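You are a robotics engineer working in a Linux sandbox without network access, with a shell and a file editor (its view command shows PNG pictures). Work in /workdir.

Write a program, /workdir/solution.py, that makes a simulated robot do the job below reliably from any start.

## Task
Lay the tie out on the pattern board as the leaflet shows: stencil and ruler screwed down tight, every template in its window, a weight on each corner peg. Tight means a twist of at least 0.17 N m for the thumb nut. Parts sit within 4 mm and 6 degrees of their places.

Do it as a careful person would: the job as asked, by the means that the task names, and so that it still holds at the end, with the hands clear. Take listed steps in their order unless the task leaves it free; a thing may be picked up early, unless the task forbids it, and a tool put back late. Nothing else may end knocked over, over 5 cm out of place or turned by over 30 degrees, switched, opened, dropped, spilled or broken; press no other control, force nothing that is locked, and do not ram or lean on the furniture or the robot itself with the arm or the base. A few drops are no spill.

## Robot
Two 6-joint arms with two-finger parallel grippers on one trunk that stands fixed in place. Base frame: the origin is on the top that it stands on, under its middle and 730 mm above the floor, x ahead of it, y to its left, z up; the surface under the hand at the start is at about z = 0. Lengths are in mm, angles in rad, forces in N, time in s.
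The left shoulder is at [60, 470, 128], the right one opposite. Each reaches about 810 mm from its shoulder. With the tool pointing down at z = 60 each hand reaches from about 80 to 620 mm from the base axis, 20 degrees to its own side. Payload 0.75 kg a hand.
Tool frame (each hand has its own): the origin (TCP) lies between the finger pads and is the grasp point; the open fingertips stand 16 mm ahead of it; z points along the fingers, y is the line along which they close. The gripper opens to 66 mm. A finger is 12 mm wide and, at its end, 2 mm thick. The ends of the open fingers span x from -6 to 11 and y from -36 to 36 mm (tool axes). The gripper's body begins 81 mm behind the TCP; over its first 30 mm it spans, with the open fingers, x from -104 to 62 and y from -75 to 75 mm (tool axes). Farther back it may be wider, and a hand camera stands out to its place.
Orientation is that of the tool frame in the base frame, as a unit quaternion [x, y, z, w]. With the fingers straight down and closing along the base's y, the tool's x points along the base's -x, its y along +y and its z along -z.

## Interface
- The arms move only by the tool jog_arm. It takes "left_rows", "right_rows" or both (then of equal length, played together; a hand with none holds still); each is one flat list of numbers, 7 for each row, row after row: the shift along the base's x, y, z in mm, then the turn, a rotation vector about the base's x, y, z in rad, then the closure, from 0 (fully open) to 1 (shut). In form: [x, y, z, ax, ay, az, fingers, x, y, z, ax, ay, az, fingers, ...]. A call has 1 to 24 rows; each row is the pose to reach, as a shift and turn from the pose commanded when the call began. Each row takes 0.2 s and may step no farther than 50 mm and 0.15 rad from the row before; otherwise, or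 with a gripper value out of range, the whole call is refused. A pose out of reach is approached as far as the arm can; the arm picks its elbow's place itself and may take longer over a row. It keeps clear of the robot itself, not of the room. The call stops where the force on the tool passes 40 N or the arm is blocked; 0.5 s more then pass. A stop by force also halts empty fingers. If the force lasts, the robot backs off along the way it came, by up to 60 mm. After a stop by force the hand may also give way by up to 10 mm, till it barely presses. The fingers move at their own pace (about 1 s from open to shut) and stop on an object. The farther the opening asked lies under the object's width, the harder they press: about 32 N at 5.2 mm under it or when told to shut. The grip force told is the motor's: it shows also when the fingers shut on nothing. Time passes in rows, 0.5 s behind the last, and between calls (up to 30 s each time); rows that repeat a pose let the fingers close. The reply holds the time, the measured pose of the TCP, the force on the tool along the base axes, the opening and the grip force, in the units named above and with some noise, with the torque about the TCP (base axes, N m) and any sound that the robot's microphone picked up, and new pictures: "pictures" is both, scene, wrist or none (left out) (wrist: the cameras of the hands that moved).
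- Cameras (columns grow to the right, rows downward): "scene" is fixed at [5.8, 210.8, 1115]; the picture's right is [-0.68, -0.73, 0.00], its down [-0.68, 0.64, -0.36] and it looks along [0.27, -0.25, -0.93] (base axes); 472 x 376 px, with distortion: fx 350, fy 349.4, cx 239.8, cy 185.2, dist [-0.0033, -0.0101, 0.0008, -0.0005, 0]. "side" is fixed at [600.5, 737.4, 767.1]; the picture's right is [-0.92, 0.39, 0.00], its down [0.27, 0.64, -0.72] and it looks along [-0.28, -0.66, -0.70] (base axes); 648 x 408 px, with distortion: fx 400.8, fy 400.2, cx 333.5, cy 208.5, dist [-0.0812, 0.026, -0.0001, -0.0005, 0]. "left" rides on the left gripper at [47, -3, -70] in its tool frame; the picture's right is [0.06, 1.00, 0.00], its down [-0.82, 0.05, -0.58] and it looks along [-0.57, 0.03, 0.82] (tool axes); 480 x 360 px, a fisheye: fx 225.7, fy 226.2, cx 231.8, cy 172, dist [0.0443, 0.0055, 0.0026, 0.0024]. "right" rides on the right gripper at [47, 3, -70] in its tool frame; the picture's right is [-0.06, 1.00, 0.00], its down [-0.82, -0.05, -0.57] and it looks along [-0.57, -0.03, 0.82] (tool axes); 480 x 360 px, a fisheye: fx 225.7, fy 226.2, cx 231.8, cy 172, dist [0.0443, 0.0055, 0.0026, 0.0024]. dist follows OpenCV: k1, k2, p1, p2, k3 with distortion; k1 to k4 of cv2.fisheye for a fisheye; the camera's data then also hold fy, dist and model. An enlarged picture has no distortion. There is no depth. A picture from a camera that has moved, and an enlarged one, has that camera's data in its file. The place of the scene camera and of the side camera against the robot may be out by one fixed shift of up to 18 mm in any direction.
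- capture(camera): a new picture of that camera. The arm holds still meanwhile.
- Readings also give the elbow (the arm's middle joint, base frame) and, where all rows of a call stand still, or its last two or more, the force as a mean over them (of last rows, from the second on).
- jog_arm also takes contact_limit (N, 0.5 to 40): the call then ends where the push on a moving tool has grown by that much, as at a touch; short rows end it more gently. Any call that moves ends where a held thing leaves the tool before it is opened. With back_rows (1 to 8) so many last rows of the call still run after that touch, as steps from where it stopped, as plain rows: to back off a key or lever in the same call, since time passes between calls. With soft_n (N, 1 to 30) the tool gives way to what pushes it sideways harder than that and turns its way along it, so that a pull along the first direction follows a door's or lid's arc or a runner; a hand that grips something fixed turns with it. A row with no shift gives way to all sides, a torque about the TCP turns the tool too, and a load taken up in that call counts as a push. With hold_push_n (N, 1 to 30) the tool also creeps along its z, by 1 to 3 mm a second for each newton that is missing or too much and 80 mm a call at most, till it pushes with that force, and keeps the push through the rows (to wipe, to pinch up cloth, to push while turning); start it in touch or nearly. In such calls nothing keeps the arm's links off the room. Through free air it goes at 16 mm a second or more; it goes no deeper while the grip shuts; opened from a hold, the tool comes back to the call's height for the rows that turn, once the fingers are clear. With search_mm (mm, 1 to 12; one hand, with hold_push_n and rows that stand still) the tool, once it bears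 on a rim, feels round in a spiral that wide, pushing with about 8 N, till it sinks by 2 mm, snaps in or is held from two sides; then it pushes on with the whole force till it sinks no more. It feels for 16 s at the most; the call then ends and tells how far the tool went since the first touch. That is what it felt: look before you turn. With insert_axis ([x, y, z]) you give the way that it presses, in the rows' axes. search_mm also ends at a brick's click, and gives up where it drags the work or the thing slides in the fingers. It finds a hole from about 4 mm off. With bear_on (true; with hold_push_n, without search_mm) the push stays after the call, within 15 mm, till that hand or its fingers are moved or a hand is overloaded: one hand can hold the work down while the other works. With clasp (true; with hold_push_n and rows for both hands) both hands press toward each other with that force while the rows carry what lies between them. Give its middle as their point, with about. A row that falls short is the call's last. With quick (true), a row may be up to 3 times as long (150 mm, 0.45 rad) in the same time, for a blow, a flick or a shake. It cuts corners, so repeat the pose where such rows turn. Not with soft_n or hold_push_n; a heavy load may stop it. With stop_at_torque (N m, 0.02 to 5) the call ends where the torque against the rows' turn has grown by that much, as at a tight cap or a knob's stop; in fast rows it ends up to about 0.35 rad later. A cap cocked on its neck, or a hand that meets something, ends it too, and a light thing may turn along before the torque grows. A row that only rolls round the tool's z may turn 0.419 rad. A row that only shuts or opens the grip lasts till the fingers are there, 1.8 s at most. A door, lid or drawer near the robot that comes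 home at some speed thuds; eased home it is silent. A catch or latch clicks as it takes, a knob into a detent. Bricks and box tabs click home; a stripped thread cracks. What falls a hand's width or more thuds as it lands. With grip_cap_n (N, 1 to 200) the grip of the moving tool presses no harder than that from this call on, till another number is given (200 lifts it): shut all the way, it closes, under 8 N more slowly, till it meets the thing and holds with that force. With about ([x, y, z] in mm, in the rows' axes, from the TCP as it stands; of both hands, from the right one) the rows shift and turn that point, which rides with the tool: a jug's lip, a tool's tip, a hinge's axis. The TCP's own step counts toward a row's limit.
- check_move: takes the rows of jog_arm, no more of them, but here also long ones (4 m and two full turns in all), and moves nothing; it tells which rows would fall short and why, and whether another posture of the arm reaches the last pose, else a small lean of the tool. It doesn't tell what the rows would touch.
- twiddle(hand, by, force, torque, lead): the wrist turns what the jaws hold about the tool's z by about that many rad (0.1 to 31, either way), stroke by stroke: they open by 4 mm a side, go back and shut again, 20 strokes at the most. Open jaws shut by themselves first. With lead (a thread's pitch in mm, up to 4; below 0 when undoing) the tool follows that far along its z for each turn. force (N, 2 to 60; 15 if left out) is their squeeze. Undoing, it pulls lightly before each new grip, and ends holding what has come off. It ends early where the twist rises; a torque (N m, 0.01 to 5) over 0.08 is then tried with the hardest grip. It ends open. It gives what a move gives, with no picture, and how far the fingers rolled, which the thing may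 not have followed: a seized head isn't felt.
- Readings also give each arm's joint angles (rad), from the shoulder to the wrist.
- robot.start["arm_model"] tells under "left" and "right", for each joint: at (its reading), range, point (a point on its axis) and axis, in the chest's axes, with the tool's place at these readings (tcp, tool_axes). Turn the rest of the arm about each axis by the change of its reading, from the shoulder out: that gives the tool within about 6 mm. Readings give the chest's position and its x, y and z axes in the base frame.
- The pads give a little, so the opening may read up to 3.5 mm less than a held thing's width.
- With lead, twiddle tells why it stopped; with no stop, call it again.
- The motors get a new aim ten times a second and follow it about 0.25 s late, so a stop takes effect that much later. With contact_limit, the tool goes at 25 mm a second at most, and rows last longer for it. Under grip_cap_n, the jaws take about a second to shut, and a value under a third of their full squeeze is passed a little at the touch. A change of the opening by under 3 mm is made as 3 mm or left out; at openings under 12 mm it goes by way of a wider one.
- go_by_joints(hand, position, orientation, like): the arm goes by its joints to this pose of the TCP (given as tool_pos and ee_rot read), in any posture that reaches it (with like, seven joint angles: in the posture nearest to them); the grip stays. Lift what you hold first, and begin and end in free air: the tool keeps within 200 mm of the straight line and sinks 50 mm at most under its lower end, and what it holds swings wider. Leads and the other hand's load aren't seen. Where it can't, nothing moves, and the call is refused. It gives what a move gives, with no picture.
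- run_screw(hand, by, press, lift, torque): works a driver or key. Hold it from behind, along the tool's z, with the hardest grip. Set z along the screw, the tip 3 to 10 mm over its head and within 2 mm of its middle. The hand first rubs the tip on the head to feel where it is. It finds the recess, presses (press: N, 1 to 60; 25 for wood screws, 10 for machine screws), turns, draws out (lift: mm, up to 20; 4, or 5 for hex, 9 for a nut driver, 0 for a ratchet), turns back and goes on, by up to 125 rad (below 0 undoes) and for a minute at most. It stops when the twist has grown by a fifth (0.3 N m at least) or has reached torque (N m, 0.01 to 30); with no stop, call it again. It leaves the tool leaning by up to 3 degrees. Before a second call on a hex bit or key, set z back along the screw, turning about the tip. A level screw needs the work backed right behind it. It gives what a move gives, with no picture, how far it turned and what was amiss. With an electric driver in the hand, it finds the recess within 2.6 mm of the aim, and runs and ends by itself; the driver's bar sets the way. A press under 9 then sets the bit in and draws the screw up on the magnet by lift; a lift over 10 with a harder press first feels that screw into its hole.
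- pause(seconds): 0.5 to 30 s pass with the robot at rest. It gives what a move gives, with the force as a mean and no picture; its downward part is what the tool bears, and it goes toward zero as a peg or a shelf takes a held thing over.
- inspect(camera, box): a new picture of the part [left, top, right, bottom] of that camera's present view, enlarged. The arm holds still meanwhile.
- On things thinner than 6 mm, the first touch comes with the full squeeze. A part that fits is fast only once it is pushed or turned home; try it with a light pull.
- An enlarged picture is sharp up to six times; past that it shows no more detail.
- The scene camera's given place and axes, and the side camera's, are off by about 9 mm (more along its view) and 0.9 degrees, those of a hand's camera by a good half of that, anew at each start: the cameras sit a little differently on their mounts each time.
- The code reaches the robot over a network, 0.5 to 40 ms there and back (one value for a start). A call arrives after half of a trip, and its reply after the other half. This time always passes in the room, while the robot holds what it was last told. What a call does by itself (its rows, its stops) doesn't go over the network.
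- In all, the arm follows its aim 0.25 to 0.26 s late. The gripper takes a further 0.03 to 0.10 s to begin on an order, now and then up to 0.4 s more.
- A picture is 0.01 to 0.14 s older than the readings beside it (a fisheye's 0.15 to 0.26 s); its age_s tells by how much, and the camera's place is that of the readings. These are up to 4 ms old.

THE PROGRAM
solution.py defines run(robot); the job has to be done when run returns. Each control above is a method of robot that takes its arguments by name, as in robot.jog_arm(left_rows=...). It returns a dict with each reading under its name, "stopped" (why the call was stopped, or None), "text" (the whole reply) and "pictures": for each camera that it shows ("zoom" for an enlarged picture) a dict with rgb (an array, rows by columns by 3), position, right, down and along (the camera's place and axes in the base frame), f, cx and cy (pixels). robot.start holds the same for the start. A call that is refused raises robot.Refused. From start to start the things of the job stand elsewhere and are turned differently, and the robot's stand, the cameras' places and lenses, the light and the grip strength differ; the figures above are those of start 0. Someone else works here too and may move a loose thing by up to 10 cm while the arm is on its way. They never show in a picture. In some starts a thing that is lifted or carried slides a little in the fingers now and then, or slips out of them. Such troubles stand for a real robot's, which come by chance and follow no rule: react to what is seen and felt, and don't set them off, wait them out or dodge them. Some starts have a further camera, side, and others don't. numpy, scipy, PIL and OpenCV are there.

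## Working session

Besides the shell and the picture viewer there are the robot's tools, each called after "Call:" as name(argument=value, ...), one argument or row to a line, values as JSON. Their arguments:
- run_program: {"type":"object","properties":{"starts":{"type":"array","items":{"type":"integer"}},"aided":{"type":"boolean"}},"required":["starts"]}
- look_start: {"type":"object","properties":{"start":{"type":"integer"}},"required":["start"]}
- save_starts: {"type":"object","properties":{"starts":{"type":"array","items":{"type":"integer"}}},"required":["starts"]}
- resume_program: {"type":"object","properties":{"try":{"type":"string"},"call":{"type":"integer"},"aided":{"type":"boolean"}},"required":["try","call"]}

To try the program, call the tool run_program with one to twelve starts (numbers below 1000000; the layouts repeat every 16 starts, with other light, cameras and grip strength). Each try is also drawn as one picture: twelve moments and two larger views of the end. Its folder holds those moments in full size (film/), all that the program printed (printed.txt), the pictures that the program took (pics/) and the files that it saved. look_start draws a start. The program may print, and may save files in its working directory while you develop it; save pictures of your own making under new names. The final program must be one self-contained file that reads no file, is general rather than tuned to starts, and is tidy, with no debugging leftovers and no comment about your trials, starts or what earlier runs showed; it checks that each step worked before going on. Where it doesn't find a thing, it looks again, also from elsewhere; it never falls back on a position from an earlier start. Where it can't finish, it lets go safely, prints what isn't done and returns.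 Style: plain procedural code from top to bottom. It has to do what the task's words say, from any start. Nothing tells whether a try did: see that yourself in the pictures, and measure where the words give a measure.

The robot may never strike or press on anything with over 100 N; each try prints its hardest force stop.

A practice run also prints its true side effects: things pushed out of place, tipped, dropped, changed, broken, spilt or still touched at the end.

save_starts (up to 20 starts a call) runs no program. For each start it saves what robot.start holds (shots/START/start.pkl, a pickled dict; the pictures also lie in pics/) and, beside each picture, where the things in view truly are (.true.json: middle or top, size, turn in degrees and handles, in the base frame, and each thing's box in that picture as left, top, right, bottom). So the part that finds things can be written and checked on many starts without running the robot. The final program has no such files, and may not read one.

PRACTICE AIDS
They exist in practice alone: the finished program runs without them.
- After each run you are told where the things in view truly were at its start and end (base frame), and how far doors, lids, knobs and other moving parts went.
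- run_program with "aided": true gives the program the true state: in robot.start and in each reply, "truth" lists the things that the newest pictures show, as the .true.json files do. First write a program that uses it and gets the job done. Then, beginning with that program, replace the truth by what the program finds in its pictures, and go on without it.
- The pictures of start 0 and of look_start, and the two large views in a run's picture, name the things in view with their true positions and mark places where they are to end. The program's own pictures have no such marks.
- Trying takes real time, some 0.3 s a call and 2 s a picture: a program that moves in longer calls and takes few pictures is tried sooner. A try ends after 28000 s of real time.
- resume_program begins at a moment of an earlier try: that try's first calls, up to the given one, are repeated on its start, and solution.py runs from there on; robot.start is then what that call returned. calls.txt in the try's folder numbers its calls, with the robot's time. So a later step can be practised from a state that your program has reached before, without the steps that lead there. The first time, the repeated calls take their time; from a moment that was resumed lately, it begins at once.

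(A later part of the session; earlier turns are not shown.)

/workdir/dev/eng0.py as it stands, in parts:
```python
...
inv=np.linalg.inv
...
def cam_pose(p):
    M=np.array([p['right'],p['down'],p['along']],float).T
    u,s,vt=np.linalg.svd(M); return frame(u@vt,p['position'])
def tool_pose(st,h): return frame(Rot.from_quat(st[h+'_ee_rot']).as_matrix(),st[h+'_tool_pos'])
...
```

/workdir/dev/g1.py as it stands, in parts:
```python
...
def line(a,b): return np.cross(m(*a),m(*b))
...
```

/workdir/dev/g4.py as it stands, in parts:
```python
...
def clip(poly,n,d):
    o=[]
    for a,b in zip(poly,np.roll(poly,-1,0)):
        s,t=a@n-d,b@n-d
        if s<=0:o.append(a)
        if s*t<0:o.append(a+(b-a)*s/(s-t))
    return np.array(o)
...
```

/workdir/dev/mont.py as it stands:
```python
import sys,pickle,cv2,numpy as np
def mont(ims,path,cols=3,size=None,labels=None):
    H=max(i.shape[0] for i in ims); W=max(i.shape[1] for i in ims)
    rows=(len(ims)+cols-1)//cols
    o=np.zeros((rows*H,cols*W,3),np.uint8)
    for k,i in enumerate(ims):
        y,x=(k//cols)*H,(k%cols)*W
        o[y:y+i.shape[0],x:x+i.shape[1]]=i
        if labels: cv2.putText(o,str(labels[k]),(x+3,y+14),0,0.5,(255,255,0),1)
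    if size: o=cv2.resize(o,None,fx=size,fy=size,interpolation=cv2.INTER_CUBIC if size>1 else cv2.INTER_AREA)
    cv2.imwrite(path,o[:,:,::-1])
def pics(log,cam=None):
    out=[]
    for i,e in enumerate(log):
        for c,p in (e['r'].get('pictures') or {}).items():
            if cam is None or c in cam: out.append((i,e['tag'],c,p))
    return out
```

View /workdir/v/a.png

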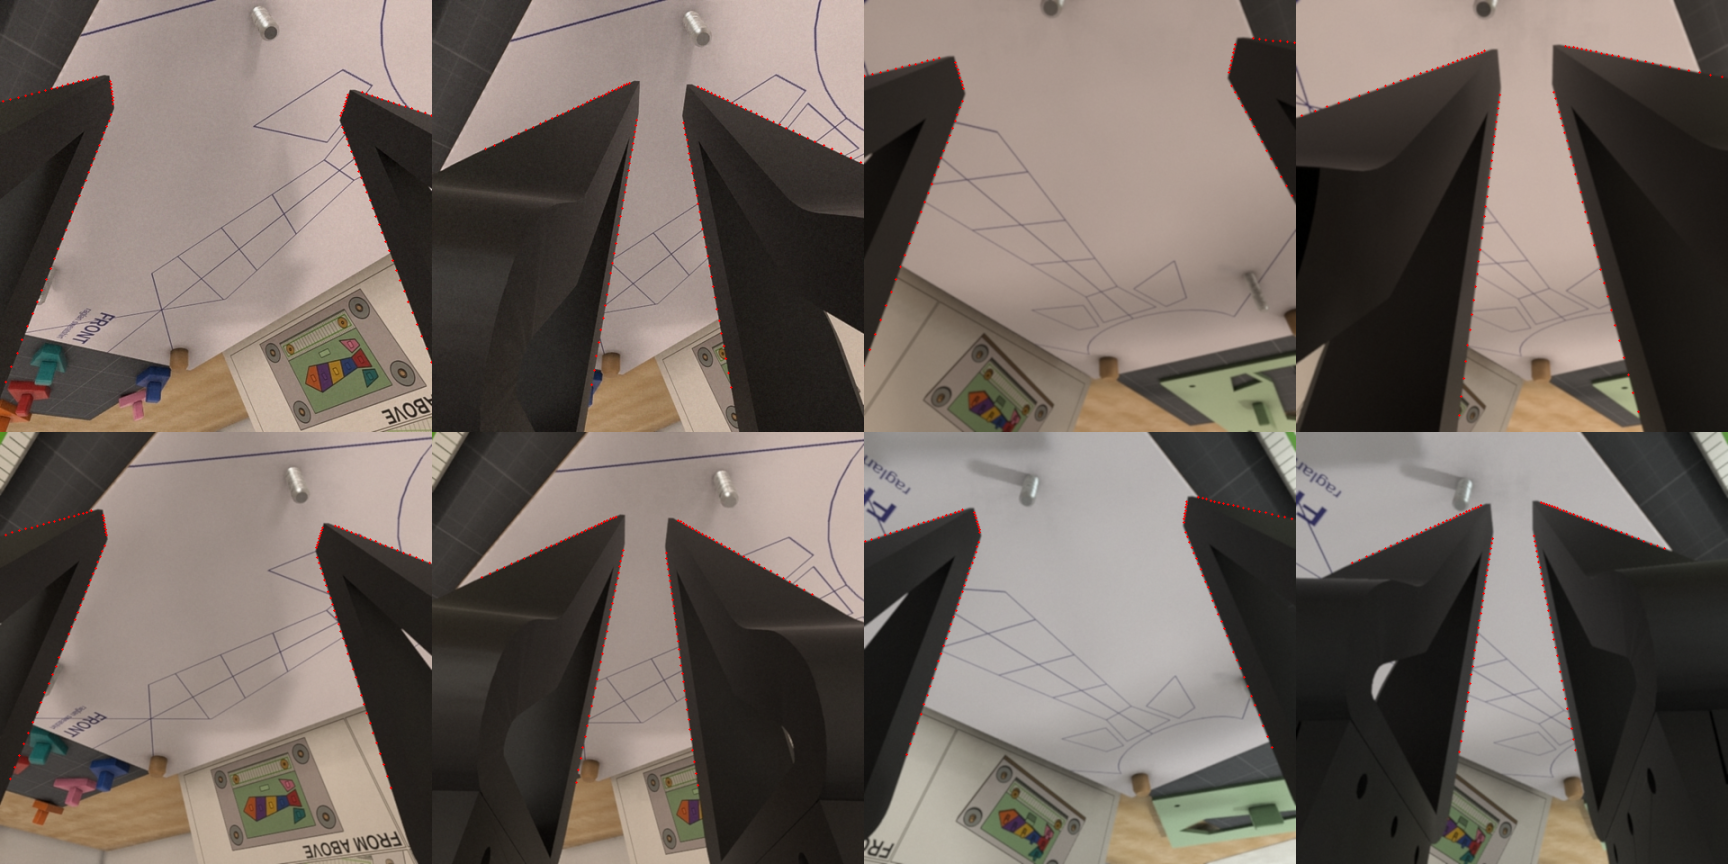

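```bash
cd /workdir; cat > dev/c1.py <<'EOF'
import sys,json; sys.path.insert(0,'dev')
from mont import *; from eng0 import *
rng=np.random.default_rng(0)
o=np.full((800,900,3),255,np.uint8)
def xy(a,b): return int(300+a*300),int(250-b*300)
for v in np.arange(-2,2,.25):
    cv2.line(o,xy(v,-2),xy(v,2),(220,)*3); cv2.line(o,xy(-2,v),xy(2,v),(220,)*3)
    cv2.putText(o,f'{v:.2f}',(xy(v,0)[0],795),0,.4,(0,0,0)); cv2.putText(o,f'{v:.2f}',(0,xy(0,v)[1]),0,.4,(0,0,0))
W=[]
for i in range(16):
    s=pickle.load(open(f'shots/{i}/start.pkl','rb'))
    for c,p in s['pictures'].items():
        im=cv2.GaussianBlur(p['rgb'].astype(np.float32),(0,0),.8); th=json.load(open(f'shots/{i}/pics/000_{c}.true.json'))['things']
        l=np.log(im[::3,::3].reshape(-1,3)+8); ch=(l-l[:,1:2])[(l[:,1]>4.9)&(l.max(1)<5.5)]; ch=ch[np.abs(ch).max(1)<.22]; w=np.median(ch,0); W.append(w)
        px=[im.reshape(-1,3)[rng.integers(0,im.size//3,150)]]; nut=[np.zeros(150)]
        for t in th:
            l,tp,r,b=t['box']
            if 'board' in t['name'] or 'ruler' in t['name']: continue
            x=np.clip((l+r)/2+rng.uniform(-.22,.22,12)*(r-l),0,im.shape[1]-1).astype(int); y=np.clip((tp+b)/2+rng.uniform(-.22,.22,12)*(b-tp),0,im.shape[0]-1).astype(int)
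            px.append(im[y,x]); nut.append(np.full(12,'nut' in t['name']))
        q=np.vstack(px); nut=np.concatenate(nut); l=np.log(q*np.exp(-w)+8)
        for a,b,n in zip(q,l,nut):
            if a.max()>25: cv2.circle(o,xy(b[0]-b[1],b[2]-b[1]),1 if n else 2,(0,0,0) if n else tuple(map(int,a[::-1])),-1)
print(np.mean(W,0),np.std(W,0),np.min(W,0),np.max(W,0))
cv2.imwrite('v/a.png',o)
EOF
python3 dev/c1.py
```

```text
Traceback (most recent call last):
  File "/workdir/dev/c1.py", line 17, in <module>
    l,tp,r,b=t['box']
             ~^^^^^^^
KeyError: 'box'
```

View /workdir/v/a.png

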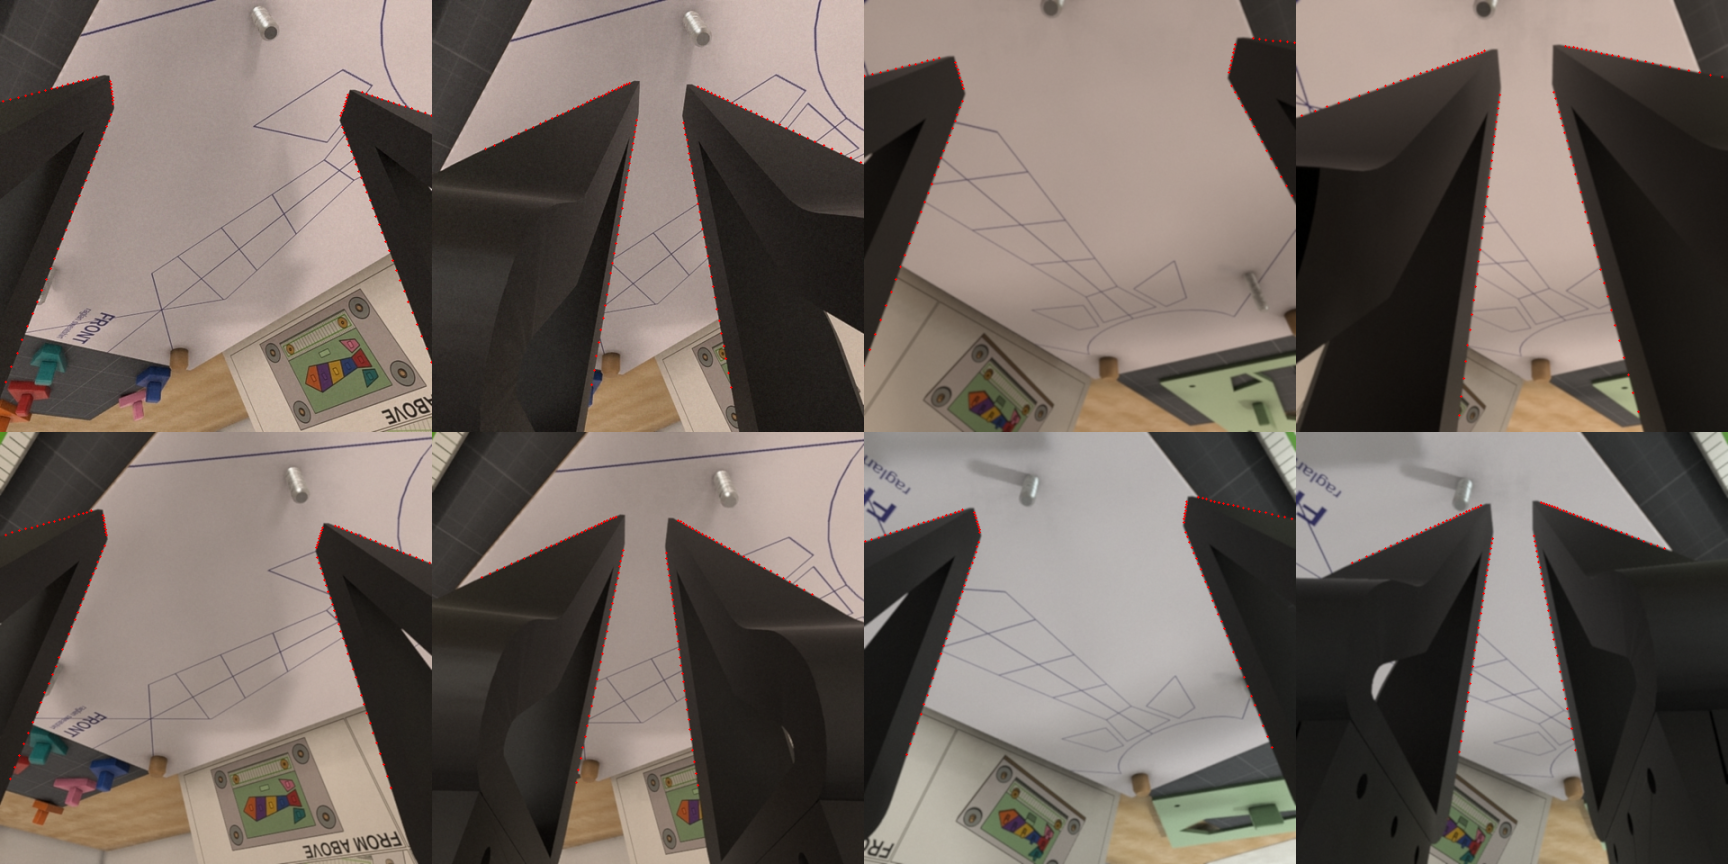

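```bash
cd /workdir; sed -i "s/            l,tp,r,b=t\['box'\]/            if 'box' not in t: continue\n            l,tp,r,b=t['box']/" dev/c1.py; python3 dev/c1.py
```

```text
[ 0.0872291   0.         -0.07738297] [0.0329623  0.         0.02644213] [ 0.0133419  0.        -0.1420238] [ 0.19590592  0.         -0.0264225 ]
```

View /workdir/v/a.png

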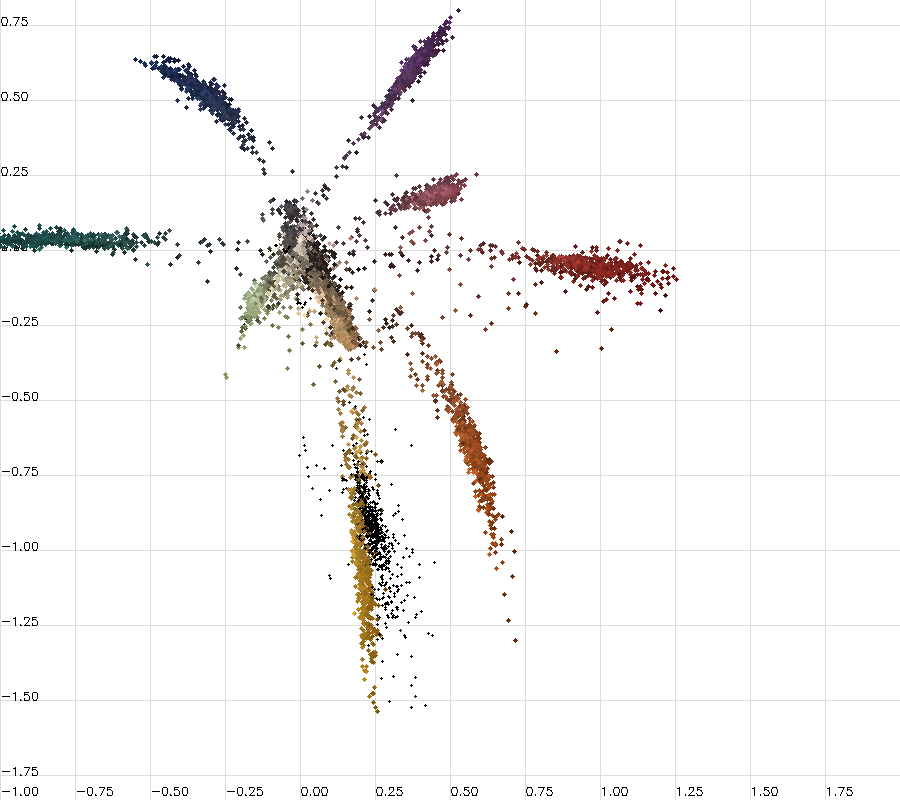

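```bash
cd /workdir
cat > dev/p1_vision.py <<'EOF'
"""Lays the tie out on the pattern board in the leaflet's order.

Every part is found by fitting its edges in the pictures. The board also serves to calibrate the arms, and each part
is brought to its place by what the hand's camera sees. Lengths are in mm, poses are 4 x 4 matrices.
"""
import cv2
import numpy as np
from numpy.linalg import inv, norm
from scipy.spatial import ConvexHull
from scipy.spatial.transform import Rotation

# ---------------------------------------------------------------- geometry

EX, EY, EZ = np.eye(3)


def unit(v):
    v = np.asarray(v, float)
    return v / (norm(v, axis=-1, keepdims=True) + 1e-12)


def turn(vector):
    return Rotation.from_rotvec(vector).as_matrix()


def turn_of(matrix):
    return Rotation.from_matrix(matrix[:3, :3]).as_rotvec()


def frame(place=(0, 0, 0), axes=np.eye(3)):
    pose = np.eye(4)
    pose[:3, :3], pose[:3, 3] = axes, place
    return pose


def flat(x, y, z, yaw=0.0):
    return frame((x, y, z), turn(EZ * yaw))


def carried(pose, points):
    return np.asarray(points, float) @ pose[:3, :3].T + pose[:3, 3]


def yaw_of(pose):
    return np.arctan2(pose[1, 0] - pose[0, 1], pose[0, 0] + pose[1, 1])


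def tilt_of(pose):
    return np.arccos(np.clip(pose[2, 2], -1, 1))


def wrapped(angle):
    return (angle + np.pi) % (2 * np.pi) - np.pi


def screw(twist):
    """The motion of a twist (shift, turn), or of many."""
    v, w = twist[..., :3], twist[..., 3:]
    a = norm(w, axis=-1, keepdims=True) + 1e-5
    wv = np.cross(w, v)
    pose = np.zeros(twist.shape[:-1] + (4, 4))
    pose[..., :3, :3] = turn(w)
    pose[..., :3, 3] = v + (1 - np.cos(a)) / a ** 2 * wv + (a - np.sin(a)) / a ** 3 * np.cross(w, wv)
    pose[..., 3, 3] = 1
    return pose


def twist_of(pose):
    w, p = turn_of(pose), pose[:3, 3]
    a = norm(w) + 1e-4
    wp = np.cross(w, p)
    return np.r_[p - wp / 2 + (1 - a / 2 / np.tan(a / 2)) / a ** 2 * np.cross(w, wp), w]


def adjoint(pose):
    """Takes twists from the axes of a pose into those in which the pose is given."""
    axes = pose[:3, :3]
    return np.block([[axes, np.cross(pose[:3, 3], axes.T).T], [np.zeros((3, 3)), axes]])


def doubt(pose, shift, degrees):
    """The covariance of a pose that may be off by so much along and about its own axes."""
    root = adjoint(pose) * np.r_[np.ones(3) * shift, np.ones(3) * np.radians(degrees)]
    return root @ root.T


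def clipped(polygon, normal, level):
    kept = []
    for a, b in zip(polygon, np.roll(polygon, -1, 0)):
        s, t = a @ normal - level, b @ normal - level
        if s <= 0:
            kept.append(a)
        if s * t < 0:
            kept.append(a + (b - a) * s / (s - t))
    return np.array(kept)


def outward(polygon):
    """The side normals of an anticlockwise polygon."""
    sides = np.roll(polygon, -1, 0) - polygon
    return unit(np.c_[sides[:, 1], -sides[:, 0]])


def inset(polygon, gap):
    normals = outward(polygon)
    levels = (normals * polygon).sum(1) - gap
    return np.array([np.linalg.solve(normals[[i - 1, i]], levels[[i - 1, i]]) for i in range(len(polygon))])


def centroid(polygon):
    following = np.roll(polygon, -1, 0)
    areas = polygon[:, 0] * following[:, 1] - polygon[:, 1] * following[:, 0]
    return (polygon + following).T @ areas / 3 / areas.sum()


def rectangle(half_x, half_y, x=0.0, y=0.0):
    return np.array([(1, 1), (-1, 1), (-1, -1), (1, -1)]) * [half_x, half_y] + [x, y]


def circle(radius, x=0.0, y=0.0, sides=28):
    angles = np.arange(sides) * 2 * np.pi / sides
    return np.c_[x + radius * np.cos(angles), y + radius * np.sin(angles)]


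def raised(polygon, *heights):
    return np.vstack([np.c_[polygon, np.full(len(polygon), z)] for z in heights])


# ---------------------------------------------------------------- shapes: edge samples and the bodies that hide them

SHARP, SMOOTH, PRINTED = range(3)
SAMPLE_KEYS = ('point', 'along', 'face', 'other', 'radius', 'kind', 'tint', 'body')


def edge(a, b, face, other, tint, spacing, kind=SHARP, radius=0.0, body=-1):
    """Samples on the edge from a to b between two faces. A rounded edge is kept as the axis of its rounding."""
    a, b, face, other = (np.array(v, float) for v in (a, b, face, other))
    length = norm(b - a)
    count = max(1, int(round(length / spacing)))
    margin = min(0.45, (0.6 + 1.2 * radius) / length)
    steps = margin + (1 - 2 * margin) * (np.arange(count) + 0.5) / count
    points = a + steps[:, None] * (b - a) - radius * (face + other) / (1 + max(face @ other, -0.7))
    values = (unit(b - a), face, other, radius, kind, tint, body)
    shape = {key: np.array([value] * count) for key, value in zip(SAMPLE_KEYS[1:], values)}
    return dict(shape, point=points, hulls=[], plates=[])


def joined(*shapes):
    whole = {key: np.concatenate([shape[key] for shape in shapes]) for key in SAMPLE_KEYS}
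    firsts = np.cumsum([0] + [len(shape['hulls']) for shape in shapes])
    whole['body'] = np.concatenate([np.where(s['body'] < 0, -1, s['body'] + n) for s, n in zip(shapes, firsts)])
    whole['hulls'] = [hull for shape in shapes for hull in shape['hulls']]
    whole['plates'] = [plate for shape in shapes for plate in shape['plates']]
    return whole


def placed(shape, pose):
    moved = dict(shape, point=carried(pose, shape['point']))
    for key in ('along', 'face', 'other'):
        moved[key] = shape[key] @ pose[:3, :3].T
    back = inv(pose)
    moved['hulls'] = [planes @ back for planes in shape['hulls']]
    moved['plates'] = [(into @ back, mask, thickness) for into, mask, thickness in shape['plates']]
    return moved


def only(shape, keep):
    return dict(shape, **{key: shape[key][keep] for key in SAMPLE_KEYS})


def blind(shape):
    """The shape as a thing that hides others but isn't looked for."""
    return only(shape, slice(0))


def solid(corners, tint, spacing, radius=0.0):
    hull = ConvexHull(corners)
    edges = []
    for i, triangle in enumerate(hull.simplices):
        for k, j in enumerate(hull.neighbors[i]):
            face, other = hull.equations[i, :3], hull.equations[j, :3]
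            if j > i and face @ other < 0.9999:
                a, b = corners[np.delete(triangle, k)]
                edges.append(edge(a, b, face, other, tint, spacing, SMOOTH if face @ other > 0.6 else SHARP, radius, 0))
    return dict(joined(*edges), hulls=[np.unique(hull.equations.round(5), axis=0)])


def plate(rim, holes, thickness, tint, spacing):
    """A plate with holes whose underside lies at z = 0."""
    edges = []
    mask = np.zeros((1200, 1200), np.uint8)
    for polygon, sign in [(rim, 1)] + [(hole, -1) for hole in holes]:
        cv2.fillPoly(mask, [np.round((polygon * 4 + 600) * 16).astype(np.int32)], int(sign > 0), shift=4)
        for a, b, normal in zip(polygon, np.roll(polygon, -1, 0), outward(polygon) * sign):
            step = spacing if sign > 0 else spacing / 2
            edges.append(edge([*a, thickness], [*b, thickness], EZ, [*normal, 0], tint, step))
            edges.append(edge([*a, 0], [*b, 0], -EZ, [*normal, 0], tint, step))
    return dict(joined(*edges), plates=[(np.eye(4), cv2.erode(mask, np.ones((3, 3))), thickness)])


def printed(points, z, tint, spacing, closed=True):
    pairs = list(zip(points, np.roll(points, -1, 0)))[:None if closed else -1]
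    return joined(*[edge([*a, z], [*b, z], EZ, EZ, tint, spacing, PRINTED) for a, b in pairs])


def crossed(shape, eye, ends, own=None):
    """Which of the sight lines from the eye to these points pass through the shape."""
    hit = np.zeros(len(ends), bool)
    for number, planes in enumerate(shape['hulls']):
        start, slope = planes[:, :3] @ eye + planes[:, 3], (ends - eye) @ planes[:, :3].T
        with np.errstate(divide='ignore', invalid='ignore'):
            cut = -start / slope
        enters, leaves = np.where(slope < 0, cut, 0).max(1), np.where(slope >= 0, cut, 0.999).min(1)
        hit |= (enters < np.minimum(leaves, 0.999)) & (True if own is None else own != number)
    for into, mask, thickness in shape['plates']:
        start, slope = carried(into, eye), (ends - eye) @ into[:3, :3].T
        for z in (0, thickness):
            cut = (z - start[2]) / (slope[:, 2] + 1e-9)
            cell = np.clip(np.round((start[:2] + cut[:, None] * slope[:, :2]) * 4 + 600), 0, 1199).astype(int)
            hit |= (cut > 0) & (cut < 0.999) & (mask[cell[:, 1], cell[:, 0]] > 0)
    return hit


# ---------------------------------------------------------------- the parts

MAT_TOP, BOARD_TOP, STENCIL_THICK, RULER_THICK = 9.0, 21.0, 4.0, 5.0
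STUD_HIGH, PEG_HIGH, NUT_HIGH, WEIGHT_THICK, HANDLE_TOP = 25.0, 15.0, 15.0, 5.0, 24.0
STUDS = [(-63.0, 95.0), (-63.0, -95.0)]
PEGS = [(75.0, 158.0), (75.0, -158.0), (-75.0, 158.0), (-75.0, -158.0)]
TIE_AXIS = np.array([22.0, 0.0])
TIE = np.array([(21, 100), (-21, 100), (-12, 64), (-31, -66), (0, -103), (31, -66), (12, 64)], float)
COLLAR = np.array([(27, 103), (19.5, 72), (54, 58), (43, 100)])
CUT = np.array([0.45, 1.0])
STENCIL_HANDLE = (-21.0, 0.0)


def blade(upper, lower):
    return clipped(clipped(TIE[2:], CUT, upper), -CUT, -lower)


WINDOWS = {name: polygon + TIE_AXIS for name, polygon in {
    'red': TIE[[0, 1, 2, 6]], 'blue': blade(200, 24), 'yellow': blade(24, -15), 'purple': blade(-15, -54),
    'orange': blade(-54, -200), 'teal': COLLAR, 'pink': (COLLAR * [-1, 1])[::-1]}.items()}
OPENINGS = [TIE + TIE_AXIS, WINDOWS['teal'], WINDOWS['pink']]


def template_shape(colour):
    window = WINDOWS[colour]
    return joined(solid(raised(inset(window, 0.4) - centroid(window), 0, 8), colour, 1.5, 0.8),
                  solid(raised(rectangle(7, 5), 4, HANDLE_TOP), colour, 2.0, 1.0))


def board_shape():
    slab = solid(raised(rectangle(110, 190), -12, 0), 'pale', 5.0, 0.5)
    pegs = [solid(np.vstack([raised(circle(8, *at), 0, PEG_HIGH - 3), raised(circle(5.6, *at), PEG_HIGH)]), 'wood', 3.0)
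            for at in PEGS]
    studs = [blind(solid(raised(circle(3.3, *at, sides=8), 0, STUD_HIGH), 'steel', 9.0)) for at in STUDS]
    cuts = [WINDOWS['red'][2:], WINDOWS['yellow'][[0, -1]], WINDOWS['purple'][[0, -1]], WINDOWS['orange'][[0, -1]],
            np.array([(0, 100), (0, -188)]) + TIE_AXIS]
    lines = [printed(polygon, 0, 'ink', 4.0) for polygon in OPENINGS] + [printed(c, 0, 'ink', 4.0, False) for c in cuts]
    return joined(only(slab, slab['point'][:, 2] > -1), *pegs, *studs, *lines)


def stencil_shape():
    holes = [circle(3.4, *at, sides=12) for at in STUDS]
    handle = solid(raised(rectangle(6, 16, *STENCIL_HANDLE), 2, HANDLE_TOP), 'green', 9.0, 1.0)
    return joined(plate(rectangle(88, 120), OPENINGS + holes, STENCIL_THICK, 'green', 5.0), blind(handle))


def finger_shape(opening):
    """The outlines of both fingers in the tool frame, and their bodies with a little to spare."""
    pieces = []
    for side in (-1, 1):
        def at(*points):
            return (np.array(points, float) + [0, opening / 2, 0]) * [1, side, 1]
        near, far, far_end, outer, outer_end = at((4.9, 0, 16), (-4.9, 0, 16), (-27.2, 6.2, -45), (4.9, 1.8, 16), (14.2, 22, -30))
        pieces.append(edge(near, far, -side * EY, EZ, 'dark', 1.0))
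        pieces.append(edge(far, far_end, -side * EY, -EX + 0.37 * EZ, 'dark', 2.0))
        pieces.append(edge(outer, outer_end, EX + 0.2 * EZ, side * EY + 0.44 * EZ, 'dark', 1.5))
        blade_ = at((5.6, -0.7, 16.6), (-5.6, -0.7, 16.6), (5.6, 2.6, 16.6), (-5.6, 2.6, 16.6),
                    (-34, 7, -62), (22, 7, -62), (22, 37, -62), (-34, 37, -62))
        root = at(*[(x, y, z) for x, z in ((13, -36), (21, -43), (25, -55), (22, -80), (-20, -80)) for y in (6, 45)])
        pieces += [blind(solid(blade_, 'dark', 50.0)), blind(solid(root, 'dark', 50.0))]
    return joined(*pieces)


SHAPES = {colour: template_shape(colour) for colour in WINDOWS}
SHAPES.update(board=board_shape(), stencil=stencil_shape())

# ---------------------------------------------------------------- pictures

# Hue, its tolerance, and the least and greatest strength, in the plane of log(red / green) and log(blue / green).
TINTS = {'blue': (123, 24, 0.27, 9), 'purple': (58, 17, 0.3, 9), 'pink': (25, 15, 0.24, 9), 'red': (-4, 15, 0.5, 9),
         'orange': (-47, 15, 0.56, 9), 'yellow': (-80, 13, 0.58, 9), 'brass': (-75, 16, 0.62, 9),
         'teal': (177, 28, 0.28, 9), 'green': (-128, 30, 0.125, 0.7), 'stripe': (-115, 25, 0.3, 9),
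         'wood': (-58, 22, 0.2, 1.0)}


def ramp(value, middle, width):
    return np.clip(0.5 + (value - middle) / width, 0, 1)


def likeness(rgb, tint):
    """How well white-balanced colours agree with a tint, from 0 to 1."""
    level = rgb.mean(-1)
    if tint == 'dark':
        return 1 - ramp(level, 85, 70)
    logs = np.log(np.maximum(rgb, 0) + 8)
    a, b = logs[..., 0] - logs[..., 1], logs[..., 2] - logs[..., 1]
    strength = np.hypot(a, b)
    if tint in ('pale', 'steel', 'ink'):
        return (1 - ramp(strength, 0.19, 0.1)) * ramp(level, 105 if tint == 'pale' else 75, 70)
    hue, tolerance, least, most = TINTS[tint]
    off = np.abs(wrapped(np.arctan2(b, a) - np.radians(hue)))
    return ((1 - ramp(np.degrees(off), tolerance, 0.6 * tolerance)) * ramp(strength, least, 0.5 * least)
            * (1 - ramp(strength, most, 0.3 * most)) * ramp(level, 14, 12))


def white_of(rgb):
    """The colour cast of a picture, from its bright and nearly neutral pixels."""
    logs = np.log(cv2.blur(rgb, (3, 3))[::3, ::3].reshape(-1, 3) + 8.0)
    cast = (logs - logs[:, 1:2])[(logs[:, 1] > 4.8) & (logs.max(1) < 5.52)]
    cast = cast[np.abs(cast - [0.08, 0, -0.06]).max(1) < 0.16]
    return np.exp(np.median(cast, 0) if len(cast) > 50 else [0.08, 0, -0.06]).astype(np.float32)


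def read_pose(picture):
    u, _, v = np.linalg.svd(np.array([picture['right'], picture['down'], picture['along']], float).T)
    return frame(picture['position'], u @ v)


def prepared(picture, white, blockers=()):
    """A picture ready for fitting. The blockers are shapes in the camera's axes that may hide what is looked for."""
    image = cv2.GaussianBlur(picture['rgb'].astype(np.float32) / white, (0, 0), 0.7)
    return dict(picture, image=image, blockers=list(blockers), maps={})


def project(view, points):
    x, y, z = points[..., 0], points[..., 1], points[..., 2]
    if view.get('model') == 'fisheye':
        k, r = view['dist'], np.hypot(x, y) + 1e-9
        angle = np.arctan2(r, z)
        square = np.minimum(angle ** 2, 2.5)
        scale = angle * (1 + square * (k[0] + square * (k[1] + square * (k[2] + square * k[3])))) / r
    else:
        scale = 1 / np.maximum(z, 1e-3)
        if view.get('model') == 'radial':
            square = np.minimum((x * x + y * y) * scale ** 2, 2.0)
            scale = scale * (1 + square * (view['dist'][0] + square * view['dist'][1]))
    return np.stack([view['f'] * x * scale + view['cx'], view.get('fy', view['f']) * y * scale + view['cy']], -1)


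def sight(view, pixels):
    """The directions in which pixels look, in the camera's axes."""
    wanted = (np.asarray(pixels, float) - [view['cx'], view['cy']]) / view['f']
    guess = wanted.copy()
    for _ in range(8):
        r = norm(guess, axis=-1, keepdims=True) + 1e-9
        angle = r if view.get('model') == 'fisheye' else np.arctan(r)
        rays = np.concatenate([np.sin(angle) * guess / r, np.cos(angle)], -1)
        guess = guess + 0.85 * (wanted - (project(view, rays) - [view['cx'], view['cy']]) / view['f'])
    return rays


def inside(view, pixels, margin=5):
    rows, columns = view['image'].shape[:2]
    x, y = pixels[..., 0], pixels[..., 1]
    within = (x > margin) & (x < columns - 1 - margin) & (y > margin) & (y < rows - 1 - margin)
    if view.get('model') == 'fisheye':
        within &= np.hypot(x - view['cx'], y - view['cy']) < 1.08 * view['f'] - margin
    return within


def sampled(image, pixels):
    pixels = np.clip(pixels, -9, 4000).astype(np.float32)
    return cv2.remap(image, pixels[..., 0], pixels[..., 1], cv2.INTER_LINEAR)


def outline(view, shape, pose, most=700):
    """The edge samples that the camera can see of a shape at this pose (in the camera's axes)."""
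    eye = inv(pose)[:3, 3]
    back = unit(eye - shape['point'])
    front, other = (shape['face'] * back).sum(1), (shape['other'] * back).sum(1)
    rim = (front > 0) != (other > 0)
    keep = rim | (shape['kind'] != SMOOTH) & (np.minimum(front, other) > 0.17)
    keep &= inside(view, project(view, carried(pose, shape['point'])))
    part, back, rim = only(shape, keep), back[keep], rim[keep]
    between = unit(part['face'] + part['other'])
    across = unit(np.cross(part['along'], back))
    across *= np.where((across * between).sum(1, keepdims=True) < 0, -1, 1)
    points = part['point'] + part['radius'][:, None] * np.where(rim[:, None], across, between)
    seen = carried(pose, points)
    free = ~crossed(shape, eye, points + 0.3 * back, part['body'])
    for blocker in view['blockers']:
        free &= ~crossed(blocker, np.zeros(3), seen * 0.995)
    chosen = np.flatnonzero(free)
    chosen = chosen[np.linspace(0, len(chosen) - 1, min(most, len(chosen))).astype(int)]
    seen, pixels = seen[chosen], project(view, seen[chosen])
    tangent = unit(project(view, seen + 0.05 * part['along'][chosen] @ pose[:3, :3].T) - pixels)
    normal = np.c_[tangent[:, 1], -tangent[:, 0]]
    beside = project(view, seen + 0.05 * across[chosen] @ pose[:3, :3].T) - pixels
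    normal *= np.where((normal * beside).sum(1, keepdims=True) < 0, -1, 1)
    return {'point': seen, 'pixel': pixels, 'normal': normal, 'tint': part['tint'][chosen], 'rim': rim[chosen],
            'printed': part['kind'][chosen] == PRINTED}


def edge_candidates(view, line, reach):
    """For each sample, the places along its normal where the picture has an edge, and how well each suits it."""
    steps = np.arange(-reach - 4, reach + 4.1, 1.0)
    tangent = np.c_[-line['normal'][:, 1], line['normal'][:, 0]]
    track = line['pixel'][:, None] + steps[:, None] * line['normal'][:, None]
    rgb = sum(sampled(view['image'], track + shift * tangent[:, None]) for shift in (-1.2, 0, 1.2)) / 3
    level = rgb[..., :2].mean(-1)

    def at(values, shift):
        return values[:, 3 + shift:values.shape[1] - 3 + shift]

    ridge = (at(level, -2) + at(level, 2)) / 2 - at(level, 0)
    power = np.where(line['printed'][:, None], ridge, norm(at(rgb, 1) - at(rgb, -1), axis=-1))
    suits = np.zeros_like(power)
    for tint in np.unique(line['tint']):
        rows = line['tint'] == tint
        like, tone = likeness(rgb[rows], tint), level[rows]
        within, beyond = np.maximum(at(like, -2), at(like, -3)), np.minimum(at(like, 2), at(like, 3))
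        lighter = ramp(at(tone, -2) - at(tone, 2), 0, 8)
        if tint == 'ink':
            fit = np.minimum(at(like, -3), at(like, 3)) * ramp(np.minimum(at(tone, -3), at(tone, 3)) - at(tone, 0), 2, 3)
        elif tint == 'dark':
            fit = within * (1 - lighter)
        elif tint == 'pale':
            fit = within * (0.3 + 0.7 * lighter)
        elif tint == 'steel':
            fit = within
        else:
            fit = within * np.where(line['rim'][rows, None], 1 - 0.85 * beyond, 0.35 * beyond)
        suits[rows] = fit
    left, middle, right = power[:, :-2], power[:, 1:-1], power[:, 2:]
    peak = (middle > left) & (middle >= right) & (middle > 2)
    offsets = steps[4:-4] + np.clip(0.5 * (left - right) / np.minimum(left - 2 * middle + right, -1e-6), -1, 1)
    enough = np.where(line['printed'][:, None], 5.0, 16.0)
    return offsets, peak * suits[:, 1:-1] * middle ** 2 / (middle ** 2 + enough ** 2) * inside(view, track[:, 4:-4], 3)


def fit(view, shape, pose, spread, reach=8, start=None):
    """Fits a shape to a picture, from an expected pose in the camera's axes and its covariance.

    Gives the pose, what the picture tells of it (an information matrix), the share of the outline that is matched,
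    and the number of matched samples.
    """
    expected, firmness = pose, inv(spread)
    pose = pose if start is None else start
    result = {'pose': pose, 'told': np.zeros((6, 6)), 'share': 0.0, 'count': 0}
    for span in [r for r in (40, 24, 14, 8) if r < reach * 0.8] * (reach > 8) + [4, 3][reach < 5:] + [2]:
        span = reach if result['count'] == 0 else span
        line = outline(view, shape, pose)
        if len(line['point']) < 8:
            return dict(result, share=0.0, count=0)
        offsets, merit = edge_candidates(view, line, span)
        slope = np.stack([((project(view, line['point'] + 0.02 * e) - line['pixel']) * line['normal']).sum(1) / 0.02
                          for e in np.eye(3)], -1)
        slope = np.c_[slope, np.cross(line['point'], slope)]
        strayed, step, rows = twist_of(pose @ inv(expected)), np.zeros(6), np.arange(len(slope))
        worth = min(1.0, 60 / len(rows)) / 0.5 ** 2
        for width in np.geomspace(max(span * 0.6, 1.0), max(span * 0.15, 0.7), 6):
            pull = merit * np.exp(-0.5 * ((offsets - (slope @ step)[:, None]) / width) ** 2)
            best = pull.argmax(1)
            weight = pull[rows, best]
            told = worth * (slope.T * weight) @ slope
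            step = np.linalg.solve(told + firmness, worth * slope.T @ (weight * offsets[rows, best]) - firmness @ strayed)
        pose = screw(step) @ pose
        matched = (merit * (np.abs(offsets - (slope @ step)[:, None]) < 1.5)).max(1) > 0.3
        telling = line['rim'] | line['printed']
        result = {'pose': pose, 'told': told, 'count': max(1, int(matched.sum())),
                  'share': matched[telling].sum() / max(8, telling.sum())}
    return result


def tint_map(view, tint, blur):
    """Slopes of a picture's likeness to a tint; for ink, the closeness of a thin dark line."""
    if (tint, 0) not in view['maps']:
        like = likeness(view['image'], tint)
        if tint == 'ink':
            level = view['image'][..., :2].mean(-1)
            dip = cv2.morphologyEx(level, cv2.MORPH_BLACKHAT, np.ones((5, 5)))
            like = ramp(dip, 12, 14) * cv2.erode(cv2.dilate(like, np.ones((5, 5))), np.ones((9, 9)))
        view['maps'][tint, 0] = like.astype(np.float32)
    if blur and (tint, blur) not in view['maps']:
        soft = cv2.GaussianBlur(view['maps'][tint, 0], (0, 0), blur) * blur
        view['maps'][tint, blur] = soft if tint == 'ink' else np.dstack(np.gradient(soft)[::-1]) * 2.5
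    return view['maps'][tint, blur]


def agreement(view, line, motions, blur):
    """How well an outline lies on the picture's edges after each of many motions."""
    pixels = project(view, line['point'] @ motions[:, :3, :3].transpose(0, 2, 1) + motions[:, None, :3, 3])
    total = np.zeros(len(motions))
    for tint in np.unique(line['tint']):
        rows = (line['tint'] == tint) & (line['rim'] | (tint == 'ink'))
        if rows.any():
            values = sampled(tint_map(view, tint, blur), pixels[:, rows])
            total += (np.minimum(values, 0.6) if tint == 'ink' else -(values * line['normal'][rows]).sum(-1)).sum(1)
    return total


def search(view, shape, pose, spread, tries=3):
    """Like fit, for a pose that may be far off: tries many poses and narrows them down before fitting."""
    random = np.random.default_rng(0)
    line = outline(view, shape, pose, 160)
    if len(line['point']) < 8:
        return {'pose': pose, 'told': np.zeros((6, 6)), 'share': 0.0, 'count': 0}
    root = np.linalg.cholesky(spread + 1e-12 * np.eye(6))
    kept = np.zeros((1, 6))
    for count, scale, blur in ((6000, 1.2, 7), (2500, 0.35, 4), (2000, 0.15, 2)):
        trial = kept[random.integers(len(kept), size=count)] + scale * random.normal(size=(count, 6))
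        motions = screw(trial @ root.T)
        score = agreement(view, line, motions, blur) - 0.002 * len(line['point']) * (trial ** 2).sum(1)
        order = np.argsort(-score)[:40]
        kept = trial[order]
    fits = [fit(view, shape, pose, spread, 8, motions[i] @ pose) for i in order[[0, 4, 15, 30][:tries]]]
    return max(fits, key=lambda found: found['share'] * np.sqrt(found['count']))

EOF
cat > dev/dv.py <<'EOF'
import sys,pickle,time; sys.path.insert(0,'/workdir/dev')
from mont import *
np.set_printoptions(suppress=True,precision=2,linewidth=170)
def tool_pose(st,h):
    from scipy.spatial.transform import Rotation
    T=np.eye(4); T[:3,:3]=Rotation.from_quat(st[h+'_ee_rot']).as_matrix(); T[:3,3]=st[h+'_tool_pos']; return T
def show(M,view,items,s=1):
    im=cv2.resize(view['rgb'],None,fx=s,fy=s,interpolation=cv2.INTER_CUBIC) if s!=1 else view['rgb'].copy()
    for k,(shape,T) in enumerate(items):
        ln=M.outline(view,shape,T)
        for u,r in zip(ln['pixel'],ln['rim']|ln['printed']):
            x,y=((u+.5)*s-.5).round().astype(int); im[y:y+2,x:x+2]=[(255,0,0),(0,255,255),(255,255,0),(0,0,255)][k%4] if r else (255,0,255)
    return im
EOF
cat > dev/k1.py <<'EOF'
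from dv import *
import p1_vision as M
from p1_vision import *
mounts=pickle.load(open('dev/mounts.pkl','rb'))
out={}; ims=[]
for run in('006_start4','006_start8','006_start12'):
    L=pickle.load(open(f'runs/{run}/log.pkl','rb'))
    b=[t for t in L[0]['r']['truth'] if t['name']=='pattern board'][0]; B=flat(*b['centre'][:2],21,np.radians(b['yaw']+90))
    for h in('right','left'):
        X=mounts[run,h]; fs=placed(finger_shape(66),inv(X)); white=white_of(L[0]['r']['pictures'][h]['rgb']); D=[]; t0=time.time()
        for i,t,c,p in pics(L,[h]):
            if t not in('cal','step'): continue
            v=prepared(p,white,[fs]); T=tool_pose(L[i]['st'],h); E=T@X
            sp=doubt(inv(X)@frame((0,0,-150)),6,[2.5,2.5,2])
            f=search(v,SHAPES['board'],inv(E)@B,sp)
            D.append(dict(i=i,tag=t,q=np.array(L[i]['st'][h+'_joint angles']),T=T,fit=f,kw=L[i]['kw'],st=L[i]['st']))
            if len(D) in (3,12): ims.append(show(M,v,[(SHAPES['board'],f['pose'])]))
        print(run,h,round(time.time()-t0),np.array([d['fit']['share'] for d in D]))
        out[run,h]=dict(D=D,B=B,X=X,am=L[0]['r']['arm_model'][h],st0=L[0]['r'][h+'_joint angles'])
pickle.dump(out,open('dev/kin.pkl','wb')); mont(ims,'v/a.png',4)
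EOF
time python3 dev/k1.py
```

```text
006_start4 right 15 [0.87 0.85 0.98 0.85 0.88 0.86 0.91 0.99 0.98 0.88 0.85 0.76 0.87 0.97 0.81 0.79 0.75 0.9  0.58 0.83 0.78 0.98 1.   0.99 0.96 0.59 0.87 0.77 0.93 0.97 0.96 0.88 0.96
 0.72 0.98 0.81 0.93 0.95 0.94 0.93 0.94 0.93 0.94 0.92 0.92 0.93 0.94 0.92 0.94 0.93 0.93 0.93 0.93 0.93 0.92]
006_start4 left 14 [0.97 0.99 0.95 0.89 0.97 0.98 0.91 0.98 0.93 0.97 0.97 0.95 0.92 0.95 0.98 0.98 0.97 0.99 0.98 0.93 0.97 0.89 0.89 0.97 0.92 0.96 0.99 0.97 0.87 0.98 0.99 0.99 0.96
 1.   0.99 0.91 0.98 0.98 0.98 0.98 0.98 0.98 0.98 0.98 0.98 0.98 0.98 0.98 0.98 0.99 0.98 0.98 0.98 0.98 0.98]
006_start8 right 14 [0.9  0.86 0.98 0.86 0.89 0.87 0.82 0.93 0.97 0.82 0.73 0.89 0.95 0.9  0.82 0.77 0.95 0.49 0.9  0.79 0.99 1.   1.   0.92 0.59 0.94 0.75 0.97 0.94 0.98 0.86 1.   0.73
 0.95 0.78 0.94 0.91 0.93 0.92 0.94 0.93 0.92 0.92 0.92 0.94 0.92 0.93 0.94 0.94 0.95 0.92 0.92 0.92 0.91 0.92]
006_start8 left 13 [0.99 0.94 0.87 0.95 0.97 0.9  0.97 0.93 0.97 0.94 0.95 0.86 0.94 0.98 0.97 0.95 0.98 0.97 0.87 0.95 0.85 0.93 0.94 0.9  0.95 0.99 0.95 0.86 0.97 0.98 0.97 0.97 0.99
 0.97 0.84 0.92 0.98 0.98 0.98 0.98 0.98 0.98 0.98 0.98 0.98 0.98 0.98 0.98 0.98 0.98 0.98 0.98 0.97 0.98 0.98]
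006_start12 right 14 [0.95 0.94 0.99 0.92 0.93 0.94 0.95 0.97 0.99 0.94 0.82 0.91 0.98 0.92 0.87 0.87 0.97 0.73 0.89 0.87 0.99 1.   1.   0.94 0.77 0.91 0.9  0.97 0.98 0.97 0.93 1.   0.87
 0.96 0.88 0.93 0.97 0.98 0.97 0.97 0.99 0.98 0.97 0.97 0.98 0.97 0.98 0.97 0.97 0.97 0.97 0.97 0.98 0.98 0.97]
006_start12 left 13 [0.99 0.95 0.93 0.94 0.96 0.9  0.97 0.93 0.98 0.96 0.94 0.9  0.93 0.99 0.98 0.95 0.99 0.97 0.92 0.96 0.89 0.9  0.97 0.9  0.96 0.99 0.96 0.83 0.98 0.96 0.99 0.96 1.
 0.99 0.89 0.9  0.98 0.98 0.98 0.98 0.99 0.99 0.98 0.99 0.98 0.98 0.98 0.98 0.98 0.98 0.98 0.98 0.98 0.98 0.98]
real	1m24.424s
user	1m21.840s
sys	0m3.087s
```

```bash
cd /workdir; cat > dev/k2.py <<'EOF'
from dv import *
from p1_vision import *
from scipy.optimize import least_squares
K=pickle.load(open('dev/kin.pkl','rb'))
J=[0,1,3,4,5,6]
def chain(am,q):
    T=np.eye(4); tw=[]; Ts=[]
    for k,j in enumerate(J):
        a=unit(am['axis'][j]); p=np.array(am['point'][j])+[0,0,128]; t=np.r_[np.cross(p,a),a]
        tw.append(adjoint(T)@t); T=T@screw(t*(q[k]-am['at'][j])); Ts.append(T)
    u,_,v=np.linalg.svd(np.array(am['tool_axes']).T)
    return T@frame(np.array(am['tcp'])+[0,0,128],u@v),np.array(tw),Ts
def feats(am,q):
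    T,tw,Ts=chain(am,q)
    el=carried(Ts[1],np.array(am['point'][3])+[0,0,128]); wr=carried(T,[0,0,-200]); 
    def tq(j,p): return -(tw[j,:3]+np.cross(tw[j,3:],p))[2]/1000   # torque of unit weight
    return el,wr,T,tw,tq
def setup(k):
    G=K[k]; am=G['am']; D=[d for d in G['D'] if d['fit']['share']>.7]
    for d in D:
        d['q6']=d['q'][J]; Tf,tw,Ts=chain(am,d['q6']); d['tw']=tw; d['fk']=Tf
        el,wr,T,tw,tq=feats(am,d['q6'])
        d['g']=np.array([tq(1,el),tq(1,wr),tq(1,T[:3,3]),tq(2,wr),tq(2,T[:3,3]),tq(3,T[:3,3]),tq(4,T[:3,3])])
    return G,am,D
if __name__=='__main__':
  for k in K:
    G,am,D=setup(k)
    e=np.array([twist_of(inv(d['T'])@d['fk']) for d in D]); print(k,'fk vs reading',np.abs(e[:,:3]).max(0),np.degrees(np.abs(e[:,3:]).max(0)))
    C=[d for d in D if d['tag']=='cal']
    def pred(v,d,ng):
        dq=v[:6].copy(); g=d['g']*v[15:22]*ng; dq[1]+=g[:3].sum(); dq[2]+=g[3:5].sum(); dq[3]+=g[5]; dq[4]+=g[6]
        return chain(am,d['q6']+dq)[0]@inv(d['fk'])@d['T']@G['X']@screw(v[6:12])
    def err(v,d,ng):
        B=G['B']@flat(v[12],v[13],0,v[14]); Xv=G['X']@screw(v[6:12]); return twist_of(inv(pred(v,d,ng)@inv(Xv))@B@inv(d['fit']['pose'])@inv(Xv))
    for ng in(0,1):
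        r=least_squares(lambda v:np.r_[np.concatenate([err(v,d,ng)*[1,1,1,200,200,200] for d in C]),v[12:15]*[3,3,300],v[15:22]*1,v[11]*30,v[9:12]*30],np.zeros(22),loss='soft_l1')
        E=np.array([err(r.x,d,ng) for d in C]); Xv=G['X']@screw(r.x[6:12])
        print('  rms',E[:,:3].std(0),np.degrees(E[:,3:].std(0)),'dq',np.degrees(r.x[:6]),'dX',Xv[:3,3]-G['X'][:3,3],np.degrees(turn_of(Xv@inv(G['X']))),'g',np.degrees(r.x[15:22]))
EOF
time python3 dev/k2.py
```

```text
('006_start4', 'right') fk vs reading [0.54 0.77 0.76] [0.17 0.18 0.17]
  rms [0.47 0.44 0.54] [0.13 0.16 0.16] dq [ 0.37  0.31  0.15 -1.73  0.14 -5.34] dX [2.88 0.17 1.64] [-0.07  0.04 -0.07] g [0. 0. 0. 0. 0. 0. 0.]
  rms [0.42 0.43 0.35] [0.12 0.16 0.15] dq [ 0.37  0.54  0.13 -1.73  0.26 -5.4 ] dX [2.88 0.2  2.2 ] [-0.08  0.03 -0.04] g [-0.54  0.71 -0.95 -2.3   1.67  1.8  -0.01]
('006_start4', 'left') fk vs reading [0.66 0.73 0.86] [0.14 0.14 0.19]
  rms [0.58 0.5  0.55] [0.15 0.15 0.22] dq [ 1.44  0.69 -0.5  -3.7  -0.19 -1.15] dX [3.14 0.43 1.65] [ 0.09 -0.06  0.06] g [0. 0. 0. 0. 0. 0. 0.]
  rms [0.56 0.39 0.38] [0.14 0.15 0.21] dq [ 1.45  3.03 -3.35 -3.73 -0.2  -1.15] dX [3.22 0.58 2.  ] [ 0.1  -0.04  0.08] g [ 7.27 -6.07 -1.66  6.98  2.45  1.88  1.73]
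('006_start8', 'right') fk vs reading [0.61 1.08 0.74] [0.18 0.15 0.15]
  rms [0.44 0.36 0.4 ] [0.13 0.15 0.15] dq [-1.22  0.08  0.04  2.26  1.17  1.1 ] dX [3.04 0.02 1.78] [-0.13 -0.03 -0.08] g [0. 0. 0. 0. 0. 0. 0.]
  rms [0.41 0.34 0.3 ] [0.13 0.15 0.14] dq [-1.23  1.2  -1.14  2.25  1.17  1.07] dX [3.04 0.02 1.9 ] [-0.14 -0.03 -0.09] g [ 3.17 -2.92 -0.7   3.08  0.81  1.24  0.87]
('006_start8', 'left') fk vs reading [0.88 0.79 0.73] [0.19 0.25 0.18]
  rms [0.55 0.62 0.29] [0.13 0.11 0.17] dq [ 0.   -0.37  0.9   1.89 -2.73  2.32] dX [3.46 0.31 1.61] [ 0.12 -0.12  0.11] g [0. 0. 0. 0. 0. 0. 0.]
  rms [0.65 0.66 0.33] [0.16 0.12 0.17] dq [-0.16  1.92 -2.01  1.85 -3.01  2.37] dX [3.67 0.33 2.03] [ 0.12 -0.11  0.11] g [ 11.87 -10.19  -0.33  13.13  -0.44   2.85   2.96]
('006_start12', 'right') fk vs reading [0.74 0.89 0.52] [0.16 0.15 0.16]
  rms [0.85 0.75 0.8 ] [0.19 0.26 0.21] dq [-1.53 -0.04 -0.18  3.52  1.22 -2.22] dX [3.33 0.34 2.07] [-0.23 -0.05 -0.01] g [0. 0. 0. 0. 0. 0. 0.]
  rms [0.78 0.65 0.69] [0.18 0.28 0.18] dq [-1.55  2.17 -1.16  3.49  1.25 -2.13] dX [3.26 0.26 2.72] [-0.28 -0.07 -0.15] g [ 7.81 -6.45 -1.35  3.73 -0.34  4.56  1.86]
('006_start12', 'left') fk vs reading [0.65 0.9  0.74] [0.16 0.15 0.14]
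  rms [0.56 0.6  0.86] [0.2  0.15 0.26] dq [ 1.37  1.04 -0.68 -4.96  1.03 -4.29] dX [2.79 0.45 1.6 ] [ 0.02 -0.07  0.  ] g [0. 0. 0. 0. 0. 0. 0.]
  rms [0.56 0.58 0.56] [0.19 0.15 0.26] dq [ 1.47  1.97 -1.52 -4.96  1.33 -4.36] dX [2.81 0.52 2.43] [ 0.04 -0.05  0.  ] g [ 0.35  0.35 -1.94 -3.51  4.17  1.65 -1.08]
real	3m6.164s
user	3m5.178s
sys	0m0.129s
```

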